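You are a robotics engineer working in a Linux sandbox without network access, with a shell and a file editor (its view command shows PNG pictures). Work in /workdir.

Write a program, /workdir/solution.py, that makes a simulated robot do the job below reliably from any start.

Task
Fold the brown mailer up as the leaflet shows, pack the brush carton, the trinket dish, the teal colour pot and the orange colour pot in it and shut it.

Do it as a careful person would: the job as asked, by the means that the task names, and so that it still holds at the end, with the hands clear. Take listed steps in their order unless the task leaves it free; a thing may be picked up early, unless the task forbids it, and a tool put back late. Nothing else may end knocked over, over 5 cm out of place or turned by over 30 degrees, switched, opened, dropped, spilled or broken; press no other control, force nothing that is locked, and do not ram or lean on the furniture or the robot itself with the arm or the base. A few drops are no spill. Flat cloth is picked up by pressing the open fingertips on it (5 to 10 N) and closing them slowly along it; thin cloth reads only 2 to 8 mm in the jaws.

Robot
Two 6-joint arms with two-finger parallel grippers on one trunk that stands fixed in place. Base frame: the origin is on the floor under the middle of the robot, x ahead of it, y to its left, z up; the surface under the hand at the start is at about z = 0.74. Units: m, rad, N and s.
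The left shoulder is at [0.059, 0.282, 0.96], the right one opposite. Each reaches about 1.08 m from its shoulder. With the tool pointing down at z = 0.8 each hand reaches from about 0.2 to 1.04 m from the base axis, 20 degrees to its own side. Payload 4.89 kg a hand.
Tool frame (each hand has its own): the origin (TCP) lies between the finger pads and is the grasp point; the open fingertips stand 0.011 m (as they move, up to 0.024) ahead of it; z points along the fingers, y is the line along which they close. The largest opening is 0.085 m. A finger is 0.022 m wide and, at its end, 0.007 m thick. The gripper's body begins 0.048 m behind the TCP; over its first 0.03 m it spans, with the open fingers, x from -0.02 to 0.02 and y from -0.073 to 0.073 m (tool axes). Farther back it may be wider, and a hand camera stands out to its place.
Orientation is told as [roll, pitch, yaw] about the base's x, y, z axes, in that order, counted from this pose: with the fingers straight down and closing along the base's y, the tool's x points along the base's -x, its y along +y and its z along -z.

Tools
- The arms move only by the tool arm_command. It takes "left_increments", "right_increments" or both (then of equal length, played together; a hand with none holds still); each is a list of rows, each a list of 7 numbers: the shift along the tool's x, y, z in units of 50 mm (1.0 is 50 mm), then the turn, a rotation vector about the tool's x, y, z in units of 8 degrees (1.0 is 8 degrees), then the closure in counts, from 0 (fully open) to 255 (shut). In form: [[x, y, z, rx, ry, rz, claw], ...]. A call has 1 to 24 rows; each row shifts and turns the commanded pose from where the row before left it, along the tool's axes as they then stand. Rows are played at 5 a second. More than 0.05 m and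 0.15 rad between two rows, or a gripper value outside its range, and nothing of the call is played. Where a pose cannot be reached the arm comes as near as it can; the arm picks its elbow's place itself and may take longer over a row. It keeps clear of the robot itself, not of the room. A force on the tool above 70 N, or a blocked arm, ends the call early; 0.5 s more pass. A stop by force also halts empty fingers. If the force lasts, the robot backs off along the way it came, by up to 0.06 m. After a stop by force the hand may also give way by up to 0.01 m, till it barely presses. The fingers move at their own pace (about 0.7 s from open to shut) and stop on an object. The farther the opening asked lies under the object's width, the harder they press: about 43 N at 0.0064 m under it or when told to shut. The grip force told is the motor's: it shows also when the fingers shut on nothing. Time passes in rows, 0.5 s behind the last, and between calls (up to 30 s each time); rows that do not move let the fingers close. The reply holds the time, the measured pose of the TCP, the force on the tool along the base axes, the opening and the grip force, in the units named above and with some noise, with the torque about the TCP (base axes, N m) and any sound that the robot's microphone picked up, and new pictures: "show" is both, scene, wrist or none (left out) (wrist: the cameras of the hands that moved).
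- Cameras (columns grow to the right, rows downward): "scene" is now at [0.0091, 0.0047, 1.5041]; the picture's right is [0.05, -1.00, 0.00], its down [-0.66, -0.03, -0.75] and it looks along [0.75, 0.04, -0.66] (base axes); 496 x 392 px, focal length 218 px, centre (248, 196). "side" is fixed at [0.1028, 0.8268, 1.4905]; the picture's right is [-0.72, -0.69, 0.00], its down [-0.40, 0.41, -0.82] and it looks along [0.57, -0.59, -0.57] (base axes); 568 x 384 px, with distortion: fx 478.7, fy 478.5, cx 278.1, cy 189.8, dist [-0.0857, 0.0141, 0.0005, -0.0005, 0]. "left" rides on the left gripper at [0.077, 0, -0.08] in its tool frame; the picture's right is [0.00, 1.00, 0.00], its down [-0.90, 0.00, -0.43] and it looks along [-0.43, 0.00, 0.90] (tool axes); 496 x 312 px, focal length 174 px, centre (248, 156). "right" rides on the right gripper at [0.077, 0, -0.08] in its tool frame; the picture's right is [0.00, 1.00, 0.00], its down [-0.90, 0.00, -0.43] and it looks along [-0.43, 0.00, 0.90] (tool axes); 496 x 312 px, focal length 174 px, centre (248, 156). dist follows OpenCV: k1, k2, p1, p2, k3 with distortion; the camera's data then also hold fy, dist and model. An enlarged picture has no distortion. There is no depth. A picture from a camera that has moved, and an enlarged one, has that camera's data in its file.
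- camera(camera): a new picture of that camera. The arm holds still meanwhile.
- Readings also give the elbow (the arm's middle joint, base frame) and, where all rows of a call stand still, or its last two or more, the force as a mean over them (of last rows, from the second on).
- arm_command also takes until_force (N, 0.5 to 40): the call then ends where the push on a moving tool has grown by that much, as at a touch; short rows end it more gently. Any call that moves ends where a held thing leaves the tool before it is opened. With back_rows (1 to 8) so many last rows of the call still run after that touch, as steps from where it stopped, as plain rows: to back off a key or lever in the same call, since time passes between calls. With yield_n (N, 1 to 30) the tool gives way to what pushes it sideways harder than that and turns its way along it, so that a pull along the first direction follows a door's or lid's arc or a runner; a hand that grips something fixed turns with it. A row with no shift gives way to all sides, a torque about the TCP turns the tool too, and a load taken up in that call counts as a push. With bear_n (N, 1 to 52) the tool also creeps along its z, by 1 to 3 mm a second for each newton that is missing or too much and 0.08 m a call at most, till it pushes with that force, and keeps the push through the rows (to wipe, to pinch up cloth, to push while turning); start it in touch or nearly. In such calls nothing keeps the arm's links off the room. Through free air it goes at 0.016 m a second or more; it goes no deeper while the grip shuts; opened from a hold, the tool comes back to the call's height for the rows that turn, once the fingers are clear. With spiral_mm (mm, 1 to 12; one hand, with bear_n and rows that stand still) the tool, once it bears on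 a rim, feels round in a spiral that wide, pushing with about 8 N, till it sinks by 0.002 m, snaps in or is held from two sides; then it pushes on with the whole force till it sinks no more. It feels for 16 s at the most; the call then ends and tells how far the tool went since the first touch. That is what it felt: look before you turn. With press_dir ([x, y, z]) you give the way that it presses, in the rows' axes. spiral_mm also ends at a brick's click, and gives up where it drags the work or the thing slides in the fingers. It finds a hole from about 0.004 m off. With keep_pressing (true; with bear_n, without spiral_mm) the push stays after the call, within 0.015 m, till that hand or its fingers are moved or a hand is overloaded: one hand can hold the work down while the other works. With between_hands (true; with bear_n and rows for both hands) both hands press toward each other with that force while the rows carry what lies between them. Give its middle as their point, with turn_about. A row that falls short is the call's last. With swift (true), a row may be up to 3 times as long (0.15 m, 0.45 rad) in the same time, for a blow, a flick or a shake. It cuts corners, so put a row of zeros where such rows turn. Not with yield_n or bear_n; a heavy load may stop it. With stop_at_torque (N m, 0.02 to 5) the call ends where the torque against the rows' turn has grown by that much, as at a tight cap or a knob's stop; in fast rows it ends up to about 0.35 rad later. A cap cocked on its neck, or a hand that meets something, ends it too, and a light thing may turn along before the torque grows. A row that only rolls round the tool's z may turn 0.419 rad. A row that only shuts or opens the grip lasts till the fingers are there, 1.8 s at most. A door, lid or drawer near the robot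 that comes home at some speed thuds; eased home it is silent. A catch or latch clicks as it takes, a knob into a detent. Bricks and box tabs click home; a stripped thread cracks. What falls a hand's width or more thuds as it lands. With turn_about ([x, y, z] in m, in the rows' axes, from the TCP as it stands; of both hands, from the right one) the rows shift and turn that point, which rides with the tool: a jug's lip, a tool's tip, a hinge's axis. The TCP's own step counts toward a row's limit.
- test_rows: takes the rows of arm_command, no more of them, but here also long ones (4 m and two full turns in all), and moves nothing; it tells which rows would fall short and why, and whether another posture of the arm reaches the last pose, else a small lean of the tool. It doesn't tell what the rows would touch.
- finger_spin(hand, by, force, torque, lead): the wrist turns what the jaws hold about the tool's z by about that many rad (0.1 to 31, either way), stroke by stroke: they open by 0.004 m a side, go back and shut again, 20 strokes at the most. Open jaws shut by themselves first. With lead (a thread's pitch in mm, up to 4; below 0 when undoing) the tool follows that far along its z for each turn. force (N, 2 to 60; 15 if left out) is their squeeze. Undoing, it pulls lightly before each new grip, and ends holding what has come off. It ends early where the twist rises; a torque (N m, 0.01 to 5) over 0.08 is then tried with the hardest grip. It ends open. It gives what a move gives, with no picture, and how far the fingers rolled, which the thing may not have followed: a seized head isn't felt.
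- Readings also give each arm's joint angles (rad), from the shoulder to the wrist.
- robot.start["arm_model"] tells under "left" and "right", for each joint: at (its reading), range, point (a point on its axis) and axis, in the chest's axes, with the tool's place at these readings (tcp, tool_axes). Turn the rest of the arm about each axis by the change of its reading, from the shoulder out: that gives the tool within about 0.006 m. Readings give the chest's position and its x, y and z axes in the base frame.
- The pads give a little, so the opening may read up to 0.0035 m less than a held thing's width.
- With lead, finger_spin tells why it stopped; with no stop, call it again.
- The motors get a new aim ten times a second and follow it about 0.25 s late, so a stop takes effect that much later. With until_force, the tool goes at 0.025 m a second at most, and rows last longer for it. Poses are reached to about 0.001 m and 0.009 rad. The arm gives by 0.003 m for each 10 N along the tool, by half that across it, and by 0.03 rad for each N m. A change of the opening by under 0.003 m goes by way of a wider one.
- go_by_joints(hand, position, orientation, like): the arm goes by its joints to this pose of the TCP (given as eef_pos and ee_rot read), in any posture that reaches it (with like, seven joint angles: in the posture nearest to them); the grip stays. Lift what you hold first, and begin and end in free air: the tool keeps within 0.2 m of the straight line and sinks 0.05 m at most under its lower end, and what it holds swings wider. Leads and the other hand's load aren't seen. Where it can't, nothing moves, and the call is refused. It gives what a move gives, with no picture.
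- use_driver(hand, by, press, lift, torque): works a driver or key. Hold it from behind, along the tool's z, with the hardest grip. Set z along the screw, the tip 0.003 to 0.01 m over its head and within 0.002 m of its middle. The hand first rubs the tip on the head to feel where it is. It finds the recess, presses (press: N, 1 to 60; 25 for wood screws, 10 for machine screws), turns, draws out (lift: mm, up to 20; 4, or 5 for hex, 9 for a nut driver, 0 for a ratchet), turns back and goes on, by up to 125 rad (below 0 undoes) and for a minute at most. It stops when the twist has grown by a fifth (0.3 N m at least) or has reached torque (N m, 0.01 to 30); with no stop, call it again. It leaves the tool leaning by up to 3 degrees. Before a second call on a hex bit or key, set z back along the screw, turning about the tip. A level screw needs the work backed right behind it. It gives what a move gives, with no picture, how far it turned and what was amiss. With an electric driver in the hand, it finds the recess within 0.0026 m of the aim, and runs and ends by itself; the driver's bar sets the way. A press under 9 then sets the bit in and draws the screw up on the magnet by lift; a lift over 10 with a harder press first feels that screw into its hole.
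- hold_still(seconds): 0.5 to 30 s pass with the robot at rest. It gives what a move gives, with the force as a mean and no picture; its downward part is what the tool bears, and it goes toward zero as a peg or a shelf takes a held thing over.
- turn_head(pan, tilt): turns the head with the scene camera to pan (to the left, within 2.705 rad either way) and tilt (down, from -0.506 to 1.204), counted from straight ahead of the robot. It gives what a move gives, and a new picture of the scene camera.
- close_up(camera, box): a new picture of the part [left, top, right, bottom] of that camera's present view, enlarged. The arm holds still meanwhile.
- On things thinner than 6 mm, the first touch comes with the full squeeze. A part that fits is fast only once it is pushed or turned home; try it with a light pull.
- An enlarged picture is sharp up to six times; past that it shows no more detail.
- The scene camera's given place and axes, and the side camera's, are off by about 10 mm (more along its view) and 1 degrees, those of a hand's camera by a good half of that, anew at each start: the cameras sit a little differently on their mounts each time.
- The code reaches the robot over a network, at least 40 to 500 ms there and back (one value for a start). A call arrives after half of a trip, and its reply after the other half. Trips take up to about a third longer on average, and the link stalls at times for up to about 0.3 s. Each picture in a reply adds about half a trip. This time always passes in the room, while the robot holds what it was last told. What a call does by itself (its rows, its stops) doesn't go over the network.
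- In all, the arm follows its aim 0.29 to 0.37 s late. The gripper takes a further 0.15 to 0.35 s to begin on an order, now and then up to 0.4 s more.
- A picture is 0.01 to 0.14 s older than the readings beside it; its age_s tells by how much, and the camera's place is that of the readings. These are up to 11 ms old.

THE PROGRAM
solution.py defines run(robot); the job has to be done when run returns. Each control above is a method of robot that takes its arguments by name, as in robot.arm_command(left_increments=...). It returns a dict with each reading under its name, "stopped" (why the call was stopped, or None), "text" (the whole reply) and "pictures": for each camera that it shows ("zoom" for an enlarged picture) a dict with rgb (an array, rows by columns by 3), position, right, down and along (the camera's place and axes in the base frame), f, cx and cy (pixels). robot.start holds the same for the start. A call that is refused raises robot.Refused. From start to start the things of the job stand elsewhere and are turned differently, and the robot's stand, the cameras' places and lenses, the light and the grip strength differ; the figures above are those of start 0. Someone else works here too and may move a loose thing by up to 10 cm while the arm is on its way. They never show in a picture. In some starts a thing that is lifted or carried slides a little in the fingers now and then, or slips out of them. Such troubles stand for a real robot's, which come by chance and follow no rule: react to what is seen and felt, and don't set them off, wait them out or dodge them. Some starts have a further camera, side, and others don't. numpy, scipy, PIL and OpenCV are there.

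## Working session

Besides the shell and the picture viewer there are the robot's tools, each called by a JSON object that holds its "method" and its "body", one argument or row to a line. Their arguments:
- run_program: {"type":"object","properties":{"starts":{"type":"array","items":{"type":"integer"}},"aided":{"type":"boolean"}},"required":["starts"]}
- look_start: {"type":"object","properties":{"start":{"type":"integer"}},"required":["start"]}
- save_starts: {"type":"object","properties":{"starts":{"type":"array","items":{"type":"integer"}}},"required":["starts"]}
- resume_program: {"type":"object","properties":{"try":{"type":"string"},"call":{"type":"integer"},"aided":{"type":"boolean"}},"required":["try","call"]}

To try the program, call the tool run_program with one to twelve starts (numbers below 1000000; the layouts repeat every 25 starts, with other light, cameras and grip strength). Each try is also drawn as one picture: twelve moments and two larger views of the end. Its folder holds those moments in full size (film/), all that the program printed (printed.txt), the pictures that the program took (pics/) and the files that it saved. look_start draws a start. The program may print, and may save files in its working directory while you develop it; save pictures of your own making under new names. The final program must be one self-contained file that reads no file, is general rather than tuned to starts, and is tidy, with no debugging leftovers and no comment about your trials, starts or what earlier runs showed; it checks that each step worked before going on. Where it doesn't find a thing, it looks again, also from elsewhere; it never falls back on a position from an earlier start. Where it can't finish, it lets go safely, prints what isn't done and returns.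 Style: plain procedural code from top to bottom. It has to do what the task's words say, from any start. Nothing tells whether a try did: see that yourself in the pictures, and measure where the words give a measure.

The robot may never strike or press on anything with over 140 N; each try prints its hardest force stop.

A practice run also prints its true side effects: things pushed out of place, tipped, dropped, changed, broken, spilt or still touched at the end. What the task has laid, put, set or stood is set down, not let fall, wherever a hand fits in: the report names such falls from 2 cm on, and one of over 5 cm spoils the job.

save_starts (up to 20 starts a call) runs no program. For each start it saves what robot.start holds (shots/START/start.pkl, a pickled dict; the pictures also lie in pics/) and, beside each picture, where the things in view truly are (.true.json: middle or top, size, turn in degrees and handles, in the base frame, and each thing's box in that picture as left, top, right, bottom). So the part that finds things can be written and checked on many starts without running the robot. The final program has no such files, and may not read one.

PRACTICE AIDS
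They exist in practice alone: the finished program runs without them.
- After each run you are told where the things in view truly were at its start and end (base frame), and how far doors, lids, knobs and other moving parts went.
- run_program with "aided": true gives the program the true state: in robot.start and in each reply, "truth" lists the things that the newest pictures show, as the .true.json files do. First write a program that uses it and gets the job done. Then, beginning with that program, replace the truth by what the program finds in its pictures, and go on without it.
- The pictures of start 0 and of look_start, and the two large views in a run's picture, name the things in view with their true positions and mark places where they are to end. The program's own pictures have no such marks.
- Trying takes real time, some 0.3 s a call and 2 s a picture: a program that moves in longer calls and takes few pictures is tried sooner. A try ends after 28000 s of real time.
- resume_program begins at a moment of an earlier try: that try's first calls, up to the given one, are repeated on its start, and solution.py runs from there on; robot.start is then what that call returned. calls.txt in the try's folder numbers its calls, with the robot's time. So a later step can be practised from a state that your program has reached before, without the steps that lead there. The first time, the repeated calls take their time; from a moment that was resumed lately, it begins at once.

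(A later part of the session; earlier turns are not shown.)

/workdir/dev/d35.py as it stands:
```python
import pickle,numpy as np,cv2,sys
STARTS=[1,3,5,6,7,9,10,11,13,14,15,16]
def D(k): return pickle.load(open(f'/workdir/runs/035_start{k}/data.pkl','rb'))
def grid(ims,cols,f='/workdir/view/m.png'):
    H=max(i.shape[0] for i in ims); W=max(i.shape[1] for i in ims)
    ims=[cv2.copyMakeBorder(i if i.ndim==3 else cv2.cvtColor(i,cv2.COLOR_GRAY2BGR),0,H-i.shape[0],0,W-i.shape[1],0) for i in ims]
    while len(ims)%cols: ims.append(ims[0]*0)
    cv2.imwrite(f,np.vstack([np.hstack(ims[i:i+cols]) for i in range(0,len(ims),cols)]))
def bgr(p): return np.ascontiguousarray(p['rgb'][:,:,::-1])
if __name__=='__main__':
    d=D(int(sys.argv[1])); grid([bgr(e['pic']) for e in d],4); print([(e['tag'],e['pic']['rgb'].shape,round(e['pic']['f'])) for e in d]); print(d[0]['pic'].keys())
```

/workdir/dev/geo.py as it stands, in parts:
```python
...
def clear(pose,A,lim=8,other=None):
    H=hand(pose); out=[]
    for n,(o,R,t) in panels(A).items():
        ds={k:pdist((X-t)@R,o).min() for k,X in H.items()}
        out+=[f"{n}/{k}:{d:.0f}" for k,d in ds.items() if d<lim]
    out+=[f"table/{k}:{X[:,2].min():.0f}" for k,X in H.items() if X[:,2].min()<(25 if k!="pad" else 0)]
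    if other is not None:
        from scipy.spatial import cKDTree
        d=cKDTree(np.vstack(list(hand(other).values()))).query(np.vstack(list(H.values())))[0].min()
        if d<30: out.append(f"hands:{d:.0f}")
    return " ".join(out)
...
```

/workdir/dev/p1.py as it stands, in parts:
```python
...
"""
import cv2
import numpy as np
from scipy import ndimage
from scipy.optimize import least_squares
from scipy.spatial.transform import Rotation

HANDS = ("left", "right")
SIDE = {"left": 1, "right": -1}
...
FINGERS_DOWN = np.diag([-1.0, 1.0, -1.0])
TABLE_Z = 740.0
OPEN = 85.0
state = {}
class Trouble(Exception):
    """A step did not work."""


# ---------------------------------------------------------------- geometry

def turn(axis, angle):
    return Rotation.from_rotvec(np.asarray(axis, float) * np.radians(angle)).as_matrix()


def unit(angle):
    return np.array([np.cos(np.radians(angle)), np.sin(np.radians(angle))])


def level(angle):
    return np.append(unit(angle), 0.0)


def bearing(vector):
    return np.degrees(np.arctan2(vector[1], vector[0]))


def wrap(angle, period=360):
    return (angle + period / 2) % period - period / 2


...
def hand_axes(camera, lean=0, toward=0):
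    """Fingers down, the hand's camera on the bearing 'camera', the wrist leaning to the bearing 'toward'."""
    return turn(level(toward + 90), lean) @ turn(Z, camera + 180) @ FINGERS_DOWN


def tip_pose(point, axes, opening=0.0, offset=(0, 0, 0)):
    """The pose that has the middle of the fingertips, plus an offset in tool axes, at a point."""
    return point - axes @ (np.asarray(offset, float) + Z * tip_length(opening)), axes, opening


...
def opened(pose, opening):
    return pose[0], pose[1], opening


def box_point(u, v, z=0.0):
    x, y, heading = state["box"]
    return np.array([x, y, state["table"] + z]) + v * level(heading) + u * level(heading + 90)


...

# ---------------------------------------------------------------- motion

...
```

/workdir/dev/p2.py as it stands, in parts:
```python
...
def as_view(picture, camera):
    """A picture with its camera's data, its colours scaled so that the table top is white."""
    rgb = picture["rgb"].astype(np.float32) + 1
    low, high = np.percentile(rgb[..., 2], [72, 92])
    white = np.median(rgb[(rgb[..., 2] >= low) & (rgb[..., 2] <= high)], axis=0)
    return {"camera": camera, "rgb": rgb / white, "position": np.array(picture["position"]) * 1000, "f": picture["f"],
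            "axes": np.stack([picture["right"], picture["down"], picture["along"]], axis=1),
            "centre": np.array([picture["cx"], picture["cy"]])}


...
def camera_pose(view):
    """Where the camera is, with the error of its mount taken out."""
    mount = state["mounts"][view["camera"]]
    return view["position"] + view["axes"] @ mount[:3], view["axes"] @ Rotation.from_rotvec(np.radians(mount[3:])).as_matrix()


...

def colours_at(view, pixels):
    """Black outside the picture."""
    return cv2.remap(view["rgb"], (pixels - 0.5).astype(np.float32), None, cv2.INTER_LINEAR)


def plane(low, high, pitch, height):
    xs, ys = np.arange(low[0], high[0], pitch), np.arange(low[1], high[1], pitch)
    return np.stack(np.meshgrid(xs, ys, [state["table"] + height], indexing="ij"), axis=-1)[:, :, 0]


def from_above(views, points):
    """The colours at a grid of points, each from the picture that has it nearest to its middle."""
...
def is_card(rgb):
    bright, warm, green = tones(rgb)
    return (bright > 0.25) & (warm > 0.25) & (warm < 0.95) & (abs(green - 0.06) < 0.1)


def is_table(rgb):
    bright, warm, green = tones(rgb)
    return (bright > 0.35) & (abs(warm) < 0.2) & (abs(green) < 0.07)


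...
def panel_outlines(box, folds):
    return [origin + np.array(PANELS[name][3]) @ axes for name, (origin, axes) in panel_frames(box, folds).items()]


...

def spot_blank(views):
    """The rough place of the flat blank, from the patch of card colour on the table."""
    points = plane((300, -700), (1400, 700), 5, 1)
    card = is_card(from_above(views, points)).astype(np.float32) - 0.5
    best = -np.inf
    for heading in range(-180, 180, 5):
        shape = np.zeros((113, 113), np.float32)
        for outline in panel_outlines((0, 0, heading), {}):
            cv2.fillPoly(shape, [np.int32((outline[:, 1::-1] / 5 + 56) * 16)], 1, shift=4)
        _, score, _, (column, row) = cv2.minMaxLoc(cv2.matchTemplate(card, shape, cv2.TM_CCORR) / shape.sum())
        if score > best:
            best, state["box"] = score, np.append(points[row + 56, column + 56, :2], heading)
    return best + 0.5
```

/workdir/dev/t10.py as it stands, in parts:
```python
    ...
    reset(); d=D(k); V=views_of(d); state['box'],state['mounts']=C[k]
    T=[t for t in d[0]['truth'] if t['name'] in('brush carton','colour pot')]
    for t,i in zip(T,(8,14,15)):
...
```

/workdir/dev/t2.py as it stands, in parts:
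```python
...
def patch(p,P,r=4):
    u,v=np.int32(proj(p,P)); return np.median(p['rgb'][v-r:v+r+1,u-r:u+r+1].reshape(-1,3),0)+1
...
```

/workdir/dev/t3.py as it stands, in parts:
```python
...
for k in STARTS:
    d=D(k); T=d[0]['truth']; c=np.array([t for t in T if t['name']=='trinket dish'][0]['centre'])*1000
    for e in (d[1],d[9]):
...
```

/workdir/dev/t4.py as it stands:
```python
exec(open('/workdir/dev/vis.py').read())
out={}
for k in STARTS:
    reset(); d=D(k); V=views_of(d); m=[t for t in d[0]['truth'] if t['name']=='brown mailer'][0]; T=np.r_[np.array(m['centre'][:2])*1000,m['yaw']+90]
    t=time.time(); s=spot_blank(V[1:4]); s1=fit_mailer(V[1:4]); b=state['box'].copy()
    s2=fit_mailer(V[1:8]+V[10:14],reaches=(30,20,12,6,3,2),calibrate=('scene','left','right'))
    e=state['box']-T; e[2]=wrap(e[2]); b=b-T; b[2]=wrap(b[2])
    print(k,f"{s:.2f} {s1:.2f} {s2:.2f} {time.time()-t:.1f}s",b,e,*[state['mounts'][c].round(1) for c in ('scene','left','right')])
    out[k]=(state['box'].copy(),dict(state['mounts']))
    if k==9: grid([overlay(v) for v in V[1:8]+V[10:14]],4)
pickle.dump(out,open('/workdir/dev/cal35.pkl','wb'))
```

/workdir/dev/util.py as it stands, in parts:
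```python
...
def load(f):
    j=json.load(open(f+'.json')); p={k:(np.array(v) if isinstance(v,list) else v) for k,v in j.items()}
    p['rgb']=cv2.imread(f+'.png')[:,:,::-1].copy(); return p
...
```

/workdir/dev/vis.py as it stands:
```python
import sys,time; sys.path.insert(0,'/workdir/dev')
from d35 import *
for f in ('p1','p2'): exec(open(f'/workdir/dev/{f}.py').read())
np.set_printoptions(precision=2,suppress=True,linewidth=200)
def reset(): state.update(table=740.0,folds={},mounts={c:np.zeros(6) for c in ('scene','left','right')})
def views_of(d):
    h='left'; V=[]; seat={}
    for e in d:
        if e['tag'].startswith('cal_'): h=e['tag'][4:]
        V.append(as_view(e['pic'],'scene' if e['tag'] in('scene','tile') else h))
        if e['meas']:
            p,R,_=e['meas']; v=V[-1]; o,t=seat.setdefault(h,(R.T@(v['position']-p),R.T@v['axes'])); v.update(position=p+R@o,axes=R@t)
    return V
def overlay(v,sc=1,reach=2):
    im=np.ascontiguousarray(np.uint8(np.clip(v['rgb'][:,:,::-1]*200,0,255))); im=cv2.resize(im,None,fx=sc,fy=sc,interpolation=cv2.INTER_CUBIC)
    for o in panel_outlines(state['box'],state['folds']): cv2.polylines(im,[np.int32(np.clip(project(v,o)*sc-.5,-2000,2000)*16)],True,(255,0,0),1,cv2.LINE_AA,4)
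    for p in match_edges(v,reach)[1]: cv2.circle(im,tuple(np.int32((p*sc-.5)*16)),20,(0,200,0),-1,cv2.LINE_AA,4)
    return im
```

```bash
cd /workdir; cat >> dev/p2.py <<'EOF'


# ---------------------------------------------------------------- the things on the table

ITEMS = {
    "teal pot": {"size": (37, 37, 21), "hues": (168, 205), "saturation": 0.3, "rim": 16.2},
    "orange pot": {"size": (37, 37, 21), "hues": (12, 33), "saturation": 0.56, "rim": 16.2},
    "brush carton": {"size": (95, 28, 18), "hues": (65, 168), "saturation": 0.16},
    "trinket dish": {"size": (58, 55, 20), "rim": 26.3}}


def colour_patch(item, views, low, high):
    """The middle and the long direction of the patch that has an item's colour and size, or None."""
    length, width, height = item["size"]
    points = plane(low, high, 1, height / 2 + 0.5)
    hue, saturation, value = cv2.split(cv2.cvtColor(from_above(views, points), cv2.COLOR_RGB2HSV))
    mask = (hue > item["hues"][0]) & (hue < item["hues"][1]) & (saturation > item["saturation"]) & (value > 0.07)
    mask = cv2.morphologyEx(np.uint8(mask), cv2.MORPH_CLOSE, np.ones((5, 5), np.uint8))
    mask = cv2.morphologyEx(mask, cv2.MORPH_OPEN, np.ones((3, 3), np.uint8))
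    best, place = 0.75, None
    for contour in cv2.findContours(mask, cv2.RETR_EXTERNAL, cv2.CHAIN_APPROX_SIMPLE)[0]:
        hull = cv2.convexHull(contour[..., ::-1].copy())
        moments = cv2.moments(hull)
        if moments["m00"] < 300:
            continue
        middle = points[0, 0, :2] + np.array([moments["m10"], moments["m01"]]) / moments["m00"]
        _, sides, angle = cv2.minAreaRect(hull)
        angle += 90 * (sides[1] > sides[0])
        sight = np.append(middle, state["table"]) - views[0]["position"]
        expected = np.array([length, width]) + abs(np.array([level(angle), level(angle + 90)]) @ sight / sight[2]) * height
        ratios = (np.sort(sides)[::-1] + 2) / expected
        likeness = min(ratios.min(), 1 / ratios.max(), cv2.contourArea(contour) / moments["m00"] + 0.1)
        if likeness > best:
            best, place = likeness, np.append(middle, angle)
    return place


def bright_ring(item, views, low, high, pitch):
    """The middle of the clearest thin bright ring of an item's size, and how clear it is (0 to 1)."""
    margin = item["rim"] + 5
    points = plane(np.subtract(low, margin), np.add(high, margin), pitch, item["size"][2])
    image = cv2.GaussianBlur(np.log(from_above(views, points).min(axis=-1) + 0.1), None, 0.7 / pitch)
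    votes = np.zeros_like(image)
    for angle in range(0, 360, 12):
        inner, ring, outer = (cv2.warpAffine(image, np.c_[np.eye(2), -unit(angle) * (item["rim"] + step) / pitch], image.shape[::-1])
                              for step in (-3.5, 0, 3.5))
        votes += np.tanh((2 * ring - inner - outer - abs(inner - outer) / 2) / (0.12 if pitch > 0.5 else 0.6)) / 30
    inside = int(margin / pitch)
    _, score, _, (column, row) = cv2.minMaxLoc(votes[inside:-inside, inside:-inside])
    return points[row + inside, column + inside, :2], score


def spot_item(name, views, low, high):
    """Where an item is between two corners, as (x, y, long direction), or None."""
    item = ITEMS[name]
    if "hues" in item:
        place = colour_patch(item, views, low, high)
    else:
        middle, score = bright_ring(item, views, low, high, 1)
        place = np.append(middle, 0) if score > 0.45 else None
    if place is not None and "rim" in item:
        middle, score = bright_ring(item, views, place[:2] - 4, place[:2] + 4, 0.25)
        if score > 0.1:
            place[:2] = middle
    return place
EOF
cat > dev/t11.py <<'EOF'
exec(open('/workdir/dev/vis.py').read())
C=pickle.load(open('/workdir/dev/cal35.pkl','rb'))
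np.set_printoptions(precision=1)
for k in STARTS:
    reset(); d=D(k); V=views_of(d); state['box'],state['mounts']=C[k]; s=f"{k}"; t0=time.time()
    T=[t for t in d[0]['truth'] if t['name'] in('brush carton','trinket dish','colour pot')]
    for n in ITEMS:
        p=spot_item(n,V[1:4],(580,-560),(1080,560))
        if p is None: s+=f" | {n} none"; continue
        j=np.argmin([np.linalg.norm(np.array(t['centre'][:2])*1000-p[:2]) for t in T]); c=np.r_[np.array(T[j]['centre'][:2])*1000,T[j]['yaw']]
        v=V[dict(zip(range(4),(8,9,14,15)))[j]]; q=spot_item(n,[v],p[:2]-90,p[:2]+90)
        f=lambda p:'none' if p is None else str(np.r_[p[:2]-c[:2],wrap(p[2]-c[2],180)][:3 if 'cart' in n else 2])
        s+=f" | {f(p)}{f(q)}"
        if 'dish' in n: s+=f" {bright_ring(ITEMS[n],V[1:4],(580,-560),(1080,560),1)[1]:.2f} {bright_ring(ITEMS[n],[v],p[:2]-90,p[:2]+90,1)[1]:.2f} next {bright_ring(ITEMS[n],V[1:4],(580,-560),(1080,p[1]-20),1)[1]:.2f} {bright_ring(ITEMS[n],V[1:4],(580,p[1]+20),(1080,560),1)[1]:.2f}"
    print(s)
    if k in(1,9,11,14):
        P=plane((540,-300),(700,300),4,0); im=from_above(V[1:4],P); print(np.int32(100*np.percentile(im[...,2],75,axis=1)))
EOF
python dev/t11.py
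```

```text
1 | [ 1.  -0.2][-0.4  0.5] | [0.3 0.1][0.8 0.3] | [-0.6 -0.5  1. ][2.1 1.3 1. ] | [-3.6 -2.1][-1.2  0.3] 0.92 1.00 next 0.38 0.40
[  3   3   3   3   3   2   2   1   1  45  55  55  55  54 103 101 101 101 102 102 102 102 101 101 101 100 100 100 100 100  99  99  98  99  98  99 100 100 100 100]
3 | [-1.   0.2][-0.3 -0.2] | [-0.9  0.4][-0.8  0.8] | [-1.  -0.1 -0.6][ 2.1  0.7 -0. ] | [-2.3 -1.8][-1.4 -0.4] 0.93 0.96 next 0.36 0.51
5 | [-0.1  0.3][-0.3  0.1] | [0.5 0.6][-0.8  0.8] | [ 0.1 -0.6  0.4][2.3 0.5 0.1] | [-1.8 -1.1][-1.2 -0.7] 0.96 0.98 next 0.34 0.46
6 | [-0.7  0.9][-0.4  0. ] | [-0.3  1.4][0.  0.5] | [ 0.2 -0.6 -0.7][ 2.6  0.1 -0.7] | [-2.6 -1.8][-2.4 -0.9] 0.89 0.98 next 0.32 0.60
7 | [ 0.2 -0.1][ 0.6 -0.1] | [0.6 1.4][1.2 0.3] | [-0.5 -0.5 -0.1][ 2.4  0.8 -0.1] | [-2.1 -0.8][-0.9 -0.2] 0.91 0.95 next 0.36 0.48
9 | [0.1 0.5][-0.   0.4] | [-0.8  0.2][-0.6  0.3] | [ 0.  -0.3 -0. ][ 0.9  1.1 -0. ] | [-2.6 -1.8][-0.9 -0.2] 0.83 0.97 next 0.40 0.41
[  4   3   3   2   1   1   1   1   2  47  52  50  51  50 102 102 102 102 102 102 102 101 101 101 101 101 101 101 101 101 101 100 100 100 100 100  99  99  99  96]
10 | [-0.9  1. ][0.3 0.5] | [0.3 0.1][-0.6  0.3] | [-0.1  0.1  0.1][1.  1.5 0.5] | [-2.8 -1.6][-0.9 -0.7] 0.92 0.99 next 0.36 0.37
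11 | [0.2 1. ][0.2 0.7] | [-0.3 -0.2][-0.3 -0.3] | [-0.8 -0.9 -0.6][ 3.8  0.2 -0.3] | [-2.6 -2.1][-1.2 -0.2] 0.88 1.00 next 0.37 0.43
[  7   7   7   7   7   7   7   7   7   7   7   6   6   4   4   4   5   7  55  55  56  57  61  60  60  60  81 101 100 100 100 100 100 100 100  99  99  99  98  98]
13 | [-0.6  0.3][-0.5  0.2] | [-0.3  0.7][-0.1  0.6] | [-0.3 -0.7  0.4][ 1.7 -0.4  0.6] | [-2.3 -1.8][-1.7 -0.9] 0.93 0.97 next 0.48 0.38
14 | [ -51.3 -307.3]none | [-1.3  0. ][-0.9 -0.2] | [ 1.2  0.4 -0.5][ 1.2  1.1 -0.1] | [-1.3 -1.3][-1.2 -0.7] 0.98 0.99 next 0.33 0.33
[  3   4   5   3   3   3   3   3   2   7  53  53  53  54 101 100 101 101 101 101 101 100 100 100 100 100 100  99  99 100 101 102 101 100 101 101 101 101 100 100]
15 | [-0.3  0.9][0.7 0.5] | [0.2 0.1][-0.2  0. ] | [-0.8 -0.7  0.4][ 0.6 -0.1  0.3] | [-1.6 -1.1][ 0.1 -0.7] 0.98 0.99 next 0.44 0.48
16 | [-1.2 -0.4][-0.4 -0.1] | [-0.5 -0.3][-0.5  0.5] | [0.2 0.1 0.2][ 2.5  0.3 -0.2] | [-2.1 -0.8][-0.7  0.1] 0.94 0.97 next 0.36 0.40
```

```bash
cd /workdir; python - <<'EOF'
s=open('dev/p1.py').read()
head=s[:s.index('# ---------------------------------------------------------------- motion')]
head=head.replace("from scipy.optimize import least_squares\n","from scipy.spatial import cKDTree\n")
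head=head.replace('state["table"] + z','TABLE_Z + z')
head=head.replace('''    """A step did not work."""
''','''    """A step did not work."""


def expect(condition, complaint):
    if not condition:
        raise Trouble(complaint)
''')
head=head.replace('''def tip_pose(''','''def lean_and_yaw(axes):
    """A hand's orientation as the rotation vector of its lean, with its yaw in the third place."""
    lean = np.cross(Z, -axes[:, 2])
    lean *= np.arctan2(np.linalg.norm(lean), -axes[2, 2]) / (np.linalg.norm(lean) + 1e-12)
    upright = Rotation.from_rotvec(-lean).as_matrix() @ axes
    return np.degrees(lean) + Z * bearing(-upright[:, 0])


def axes_from(angles):
    return Rotation.from_rotvec(np.radians(angles * (1, 1, 0))).as_matrix() @ turn(Z, angles[2]) @ FINGERS_DOWN


def tip_pose(''')
head=head.replace('''def box_point(''','''def swung(centre, radius, angle):
    return np.add(centre, radius * unit(angle))


def box_point(''')
motion='''def spare_reach(hand, pose):
    """How much farther the arm could stretch at a pose."""
    shoulder = state["shoulders"][hand]
    wrist = pose[0] - 242 * pose[1][:, 2]
    link = np.cross(level(bearing(wrist - shoulder) + 90), pose[1][:, 2])
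    return 815 - np.linalg.norm(wrist + 100 * link / np.linalg.norm(link) - shoulder)


def viewpoint(target, distance, camera, lean, toward):
    """The pose from which a hand's camera sees a point clear of the fingers."""
    axes = hand_axes(camera, lean, toward)
    sight = axes @ turn(Y, -14) @ Z
    return target - sight * distance - axes @ np.array([77.0, 0, -80]), axes, 0.0


def aside(hand):
    return tip_pose(np.array([500.0, SIDE[hand] * 430.0, TABLE_Z + 230]), FINGERS_DOWN)


# ---------------------------------------------------------------- motion

def note(reply):
    state["reply"] = reply
    state["clicks"] += sum(line.count("click") for line in reply["text"].split("\\n") if line.startswith("heard"))
    return reply


def wait(seconds=0.5):
    note(state["robot"].hold_still(seconds=seconds))


def measured(hand):
    reply = state["reply"]
    axes = Rotation.from_euler("xyz", reply[hand + "_ee_rot"]).as_matrix() @ FINGERS_DOWN
    return np.array(reply[hand + "_eef_pos"]) * 1000, axes, reply[hand + "_width"] * 1000


def jaws(hand):
    return measured(hand)[2]


def force(hand):
    reply = state["reply"]
    return np.array(reply.get(hand + "_mean force", reply[hand + "_wrist_force"]))


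def check_aim(hand):
    """After a stop the arm's aim is known only from its readings: each one in free air improves the estimate."""
    state["readings since stop"][hand] += 1
    share = 1 / state["readings since stop"][hand]
    aim, now = state["aim"][hand], measured(hand)
    twist = Rotation.from_matrix(aim[1].T @ now[1]).as_rotvec()
    state["aim"][hand] = aim[0] + share * (now[0] - aim[0]), aim[1] @ Rotation.from_rotvec(share * twist).as_matrix(), aim[2]


def rows_along(start, poses):
    rows = []
    for before, after in zip([start] + poses, poses):
        shift = before[1].T @ (after[0] - before[0]) / 50
        twist = Rotation.from_matrix(before[1].T @ after[1]).as_rotvec() / np.radians(8)
        rows.append([float(n) for n in (*shift, *twist, np.clip(255 * (1 - after[2] / OPEN), 0, 255))])
    return rows


def in_steps(ways, step, twist):
    """Cuts the hands' lists of poses into equally many steps, each short enough for a row.

    A hand turns the way that does not take its camera round the far side, where its last joint ends.
    """
    now = dict(state["aim"])
    steps = {hand: [] for hand in ways}
    for k in range(max(map(len, ways.values()))):
        goal = {hand: way[min(k, len(way) - 1)] for hand, way in ways.items()}
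        shift = {hand: goal[hand][0] - now[hand][0] for hand in ways}
        swing = {hand: lean_and_yaw(goal[hand][1]) - lean_and_yaw(now[hand][1]) for hand in ways}
        count = max(max(np.linalg.norm(shift[hand]) / step, (np.hypot(*swing[hand][:2]) + abs(swing[hand][2])) / twist) for hand in ways)
        count = max(1, int(np.ceil(count - 1e-6)))
        for hand in ways:
            steps[hand] += [(now[hand][0] + shift[hand] * part, axes_from(lean_and_yaw(now[hand][1]) + swing[hand] * part), goal[hand][2])
                            for part in np.arange(1, count + 1) / count]
        now = goal
    return steps


def move_both(ways, step=40, twist=8.4):
    """Takes the hands through their lists of poses. A hand that bears on something bears again after a stop."""
    steps = in_steps(ways, step, twist)
    stops = 0
    while any(steps.values()):
        rows = {hand + "_increments": rows_along(state["aim"][hand], poses[:24]) for hand, poses in steps.items()}
        reply = note(state["robot"].arm_command(**rows))
        if not reply["stopped"] and "out of reach" not in reply["text"]:
            for hand, poses in steps.items():
                state["aim"][hand], steps[hand] = poses[:24][-1], poses[24:]
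            continue

        before = dict(state["aim"])
        for hand in HANDS if reply["stopped"] else steps:
            state["aim"][hand] = opened(measured(hand), steps.get(hand, [before[hand]])[0][2])
            state["readings since stop"][hand] = 0
        expect(reply["stopped"], "a pose is out of reach")
        expect("held thing left" in reply["stopped"], reply["stopped"])
        stops += 1
        expect(stops < 5 and not state["carried"], "what the hand held has slipped out")
        row = int(re.search(r"row (\\d+)", reply["stopped"]).group(1))
        steps = in_steps({hand: steps.get(hand, [])[row - 1:] or [before[hand]] for hand in HANDS}, step + 1, 8.5)


def move(hand, *poses, step=40, twist=8.4):
    move_both({hand: list(poses)}, step, twist)


def aim(hand):
    return state["aim"][hand]


def set_jaws(hand, opening):
    move(hand, opened(aim(hand), opening))
'''
head=head.replace("import cv2\n","import re\n\nimport cv2\n")
open('dev/p1.py','w').write(head.rstrip('\n')+'\n\n\n'+motion.replace("    aim, now = state[\"aim\"][hand], measured(hand)\n    twist = Rotation.from_matrix(aim[1].T @ now[1]).as_rotvec()\n    state[\"aim\"][hand] = aim[0] + share * (now[0] - aim[0]), aim[1] @ Rotation.from_rotvec(share * twist).as_matrix(), aim[2]","    (position, axes, opening), now = aim(hand), measured(hand)\n    twist = Rotation.from_matrix(axes.T @ now[1]).as_rotvec()\n    state[\"aim\"][hand] = position + share * (now[0] - position), axes @ Rotation.from_rotvec(share * twist).as_matrix(), opening"))

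s=open('dev/p2.py').read()
s=s.replace('state["table"]','TABLE_Z')
s=s[:s.index('def spot_blank')]
s=s.replace('''def colours_at(''','''def cast(view, points, height):
    """Where points appear, seen from a camera, on the level plane at a height."""
    position = camera_pose(view)[0]
    return (position + (points - position) * (TABLE_Z + height - position[2]) / (points[..., 2:] - position[2]))[..., :2]


def colours_at(''')
s+='''def spot_mailer(views, headings):
    """Takes the mailer's rough place from the patch of card colour on the table. Gives how well that fits (0 to 1)."""
    points = plane((100, -850), (1550, 850), 5, 1)
    card = is_card(from_above(views, points)).astype(np.float32) - 0.5
    best, last = -np.inf, state["box"][:2]
    for heading in headings:
        shape = np.zeros((161, 161), np.float32)
        for outline in panel_outlines((*last, heading), state["folds"]):
            cv2.fillPoly(shape, [np.int32(((cast(views[0], outline, 1) - last)[:, ::-1] / 5 + 80) * 16)], 1, shift=4)
        _, score, _, (column, row) = cv2.minMaxLoc(cv2.matchTemplate(card, shape, cv2.TM_CCORR) / shape.sum())
        if score > best:
            best, state["box"] = score, np.append(points[row + 80, column + 80, :2], heading)
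    return best + 0.5


# ---------------------------------------------------------------- the things on the table

ITEMS = {
    "teal pot": {"size": (37, 37, 21), "hues": (168, 205), "saturation": 0.3, "rim": (16.2, 21)},
    "orange pot": {"size": (37, 37, 21), "hues": (12, 33), "saturation": 0.56, "rim": (16.2, 21)},
    "brush carton": {"size": (95, 28, 18), "hues": (65, 168), "saturation": 0.16},
    "trinket dish": {"size": (58, 58, 20), "rim": (26.3, 18)}}


def footprint(name, place):
    """Points round an item's outline on the table. A place is (x, y, bearing of the item's length)."""
    length, width, _ = ITEMS[name]["size"]
    if length == width:
        outline = np.array([unit(angle) for angle in range(0, 360, 20)])
    else:
        outline = np.array([(along, across) for along in np.linspace(-1, 1, 9) for across in (-1, 1)])
    return place[:2] + outline * (length / 2, width / 2) @ np.array([unit(place[2]), unit(place[2] + 90)])


def silhouette(name, place, view, height):
    """The outline that an item has in a picture, cast on the level plane at a height."""
    outline = footprint(name, place)
    corners = np.concatenate([np.c_[outline, np.full(len(outline), TABLE_Z + z)] for z in (0, ITEMS[name]["size"][2])])
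    return cv2.convexHull(np.float32(cast(view, corners, height)))


def patch_measures(hull):
    """The middle, the long direction and the two sides of a convex outline."""
    moments = cv2.moments(hull)
    _, sides, angle = cv2.minAreaRect(hull)
    return np.array([moments["m10"] / moments["m00"], moments["m01"] / moments["m00"], angle + 90 * (sides[1] > sides[0])]), np.sort(sides)


def colour_patches(name, views, low, high):
    """The places of the patches that have an item's colour and size, the best first."""
    item = ITEMS[name]
    height = item["size"][2] / 2
    points = plane(low, high, 1, height)
    hue, saturation, value = cv2.split(cv2.cvtColor(from_above(views, points), cv2.COLOR_RGB2HSV))
    mask = (hue > item["hues"][0]) & (hue < item["hues"][1]) & (saturation > item["saturation"]) & (value > 0.07)
    mask = cv2.morphologyEx(np.uint8(mask), cv2.MORPH_CLOSE, np.ones((5, 5), np.uint8))
    mask = cv2.morphologyEx(mask, cv2.MORPH_OPEN, np.ones((3, 3), np.uint8))
    found = []
    for contour in cv2.findContours(mask, cv2.RETR_EXTERNAL, cv2.CHAIN_APPROX_SIMPLE)[0]:
        hull = cv2.convexHull(np.float32(contour[..., ::-1] + points[0, 0, :2]))
        if cv2.contourArea(hull) > 400:
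            place, sides = patch_measures(hull)
            seen_at, expected = patch_measures(silhouette(name, place, views[0], height))
            place[:2] -= seen_at[:2] - place[:2]
            found.append((abs(sides + 1 - expected).max(), place))
    return [place for misfit, place in sorted(found, key=lambda patch: patch[0]) if misfit < 10]


def bright_ring(rim, views, low, high, pitch, contrast):
    """The middle of the clearest thin bright ring with a rim's radius and height, and how much of it shows (0 to 1)."""
    radius, height = rim
    points = plane(np.subtract(low, radius + 5), np.add(high, radius + 5), pitch, height)
    image = cv2.GaussianBlur(np.log(from_above(views, points).min(axis=-1) + 0.1), None, 0.7 / pitch)
    votes = np.zeros_like(image)
    for angle in range(0, 360, 12):
        inner, ring, outer = (cv2.warpAffine(image, np.c_[np.eye(2), -unit(angle)[::-1] * (radius + step) / pitch], image.shape[::-1])
                              for step in (-3.5, 0, 3.5))
        votes += np.tanh((2 * ring - inner - outer - abs(inner - outer) / 2) / contrast) / 30
    border = int((radius + 5) / pitch)
    _, score, _, (column, row) = cv2.minMaxLoc(votes[border:-border, border:-border])
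    return points[row + border, column + border, :2], score


def spot_item(name, views, low, high):
    """An item's place between two corners, or None."""
    item = ITEMS[name]
    if "rim" not in item:
        return next(iter(colour_patches(name, views, low, high)), None)
    areas = [(place[:2] - 5, place[:2] + 5) for place in colour_patches(name, views, low, high)] if "hues" in item else [(low, high)]
    for area in areas:
        middle, score = bright_ring(item["rim"], views, *area, 1, 0.12)
        if score > (0.4 if "hues" in item else 0.65):
            return np.append(bright_ring(item["rim"], views, middle - 3, middle + 3, 0.25, 0.6)[0], 0)
    return None


def table_edge(views):
    """The x of the table's near edge."""
    points = plane((450, -350), (800, 350), 2, 0)
    bright = np.percentile(from_above(views, points)[..., 2], 75, axis=1)
    return points[np.argmax(bright > 0.8 * bright.max()), 0, 0]


def clutter(views):
    """Points on the table that are taken by other things than the mailer and its items."""
    points = plane((state["edge"] + 10, -600), (1140, 600), 3, 0)
    taken = np.ones(points.shape[:2], bool)
    for view in views:
        rgb = from_above([view], points)
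        bright = np.log(rgb.mean(axis=-1) + 0.02)
        taken &= ~is_table(rgb) | (ndimage.maximum_filter(bright, 3) - ndimage.minimum_filter(bright, 3) > 0.17)
    known = np.zeros(taken.shape, np.uint8)
    outlines = [cast(views[0], outline, 0) for outline in panel_outlines(state["box"], state["folds"])]
    for outline in outlines + [silhouette(name, place, views[0], 0)[:, 0] for name, place in state["items"].items()]:
        cv2.fillPoly(known, [np.int32((outline - points[0, 0, :2])[:, ::-1] / 3 + 0.5)], 1)
    taken &= ~ndimage.binary_dilation(known, iterations=4)
    return points[ndimage.binary_opening(taken, np.ones((2, 2)))][:, :2]
'''
open('dev/p2.py','w').write(s)
EOF
sed -i 's/s=spot_blank(V\[1:4\])/state["box"]=np.array([800.,0,0]); s=spot_mailer(V[1:4],range(-180,180,5))/' dev/t4.py
cat > dev/t11.py <<'EOF'
exec(open('/workdir/dev/vis.py').read())
C=pickle.load(open('/workdir/dev/cal35.pkl','rb')); ims=[]
np.set_printoptions(precision=1)
for k in STARTS:
    reset(); d=D(k); V=views_of(d); state['box'],state['mounts']=C[k]; s=f"{k}"; t0=time.time(); state['items']={}
    T=[t for t in d[0]['truth'] if t['name'] in('brush carton','trinket dish','colour pot')]
    for n in ITEMS:
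        p=spot_item(n,V[1:4],(580,-560),(1080,560))
        if p is None: s+=f" | {n} none"; continue
        state['items'][n]=p
        j=np.argmin([np.linalg.norm(np.array(t['centre'][:2])*1000-p[:2]) for t in T]); c=np.r_[np.array(T[j]['centre'][:2])*1000,T[j]['yaw']]
        v=V[dict(zip(range(4),(8,9,14,15)))[j]]; q=spot_item(n,[v],p[:2]-90,p[:2]+90)
        f=lambda p:'none' if p is None else str(np.r_[p[:2]-c[:2],wrap(p[2]-c[2],180)][:3 if 'cart' in n else 2])
        s+=f" | {f(p)}{f(q)}"
    state['edge']=table_edge(V[1:4]); print(s,state['edge'])
    im=np.uint8(np.clip(from_above(V[1:4],plane((560,-600),(1140,600),2.5,0))[...,::-1]*200,0,255))
    for x,y in clutter(V[1:4]): im[min(231,int((x-560)/2.5)),int((y+600)/2.5)]=(0,0,255)
    ims.append(im[::-1,::-1])
grid(ims,3)
EOF
python dev/t11.py
```

```text
1 | [ 1.  -0.1][-0.4  0.6] | [0.4 0.1][0.8 0.3] | [-0.9 -0.6  1. ][-0.4  1.3  1. ] | [-1.3 -1.1][0.1 0.3] 594.0
3 | [-1.   0.4]none | [-0.9  0.5][-0.8  0.6] | [-1.1 -0.  -0.3][-1.9  0.6 -0.3] | [ 0.2 -1.3][-0.4 -0.5] 646.0
5 | [0.1 0.3][-0.5  0. ] | [0.3 0.7][-0.8  0.6] | [ 0.  -0.5  0.2][-0.4  0.3  0. ] | [-0.1 -0.6][-0.2 -0.9] 596.0
6 | [-0.5  1.1][-0.4 -0. ] | [-0.3  1.4][-0.1  0.6] | [ 0.1 -0.4 -0.7][ 0.1  0.8 -0.5] | [ 0.2 -1.6][-0.2 -1.2] 646.0
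7 | [0.2 0. ][ 0.7 -0.1] | [0.8 1.4][1.1 0.3] | [-0.8 -0.4 -0.1][-0.2  0.3  0.2] | [ 0.4 -0.1]none 646.0
9 | [0.1 0.7]none | orange pot none | [ 0.1 -0.8 -0.3][-0.2  0.4 -0. ] | [-0.1 -0.8][ 0.1 -0.4] 596.0
10 | [-0.8  1. ][0.4 0.6] | [ 0.3 -0. ][-0.5  0.3] | [-0.1 -0.   0.6][-0.3  0.6  0.6] | [-0.6 -0.6][ 0.1 -0.7] 646.0
11 | [0.  1.1]none | orange pot none | [-0.8 -1.  -0.3][-0.4  0.5 -0.2] | [-0.3 -1.6][-0.2 -0.2] 644.0
13 | [-0.6  0.4]none | [-0.3  0.7][-0.2  0.5] | [-0.2 -0.5  0.5][-0.6  0.7  0.6] | [-0.1 -1.1][-0.4 -0.9] 596.0
14 | [-0.7  0.1][-0.4 -0. ] | [-1.4  0.2][-1.  -0.2] | [ 1.3  0.3 -0.4][-0.   0.3 -0.3] | [ 1.2 -0.6][ 0.1 -0.4] 596.0
15 | [-0.3  1. ]none | [0.1 0.2][-0.2 -0. ] | [-0.6 -1.1  0.5][-0.5  0.6  0.3] | [ 0.9 -0.6][ 1.1 -0.9] 596.0
16 | [-1.1 -0.5]none | [-0.6 -0.1][-0.5  0.7] | [-0.   0.2  0.3][-0.4  0.1 -0.1] | [ 0.4 -0.3][ 0.6 -0.2] 596.0
```

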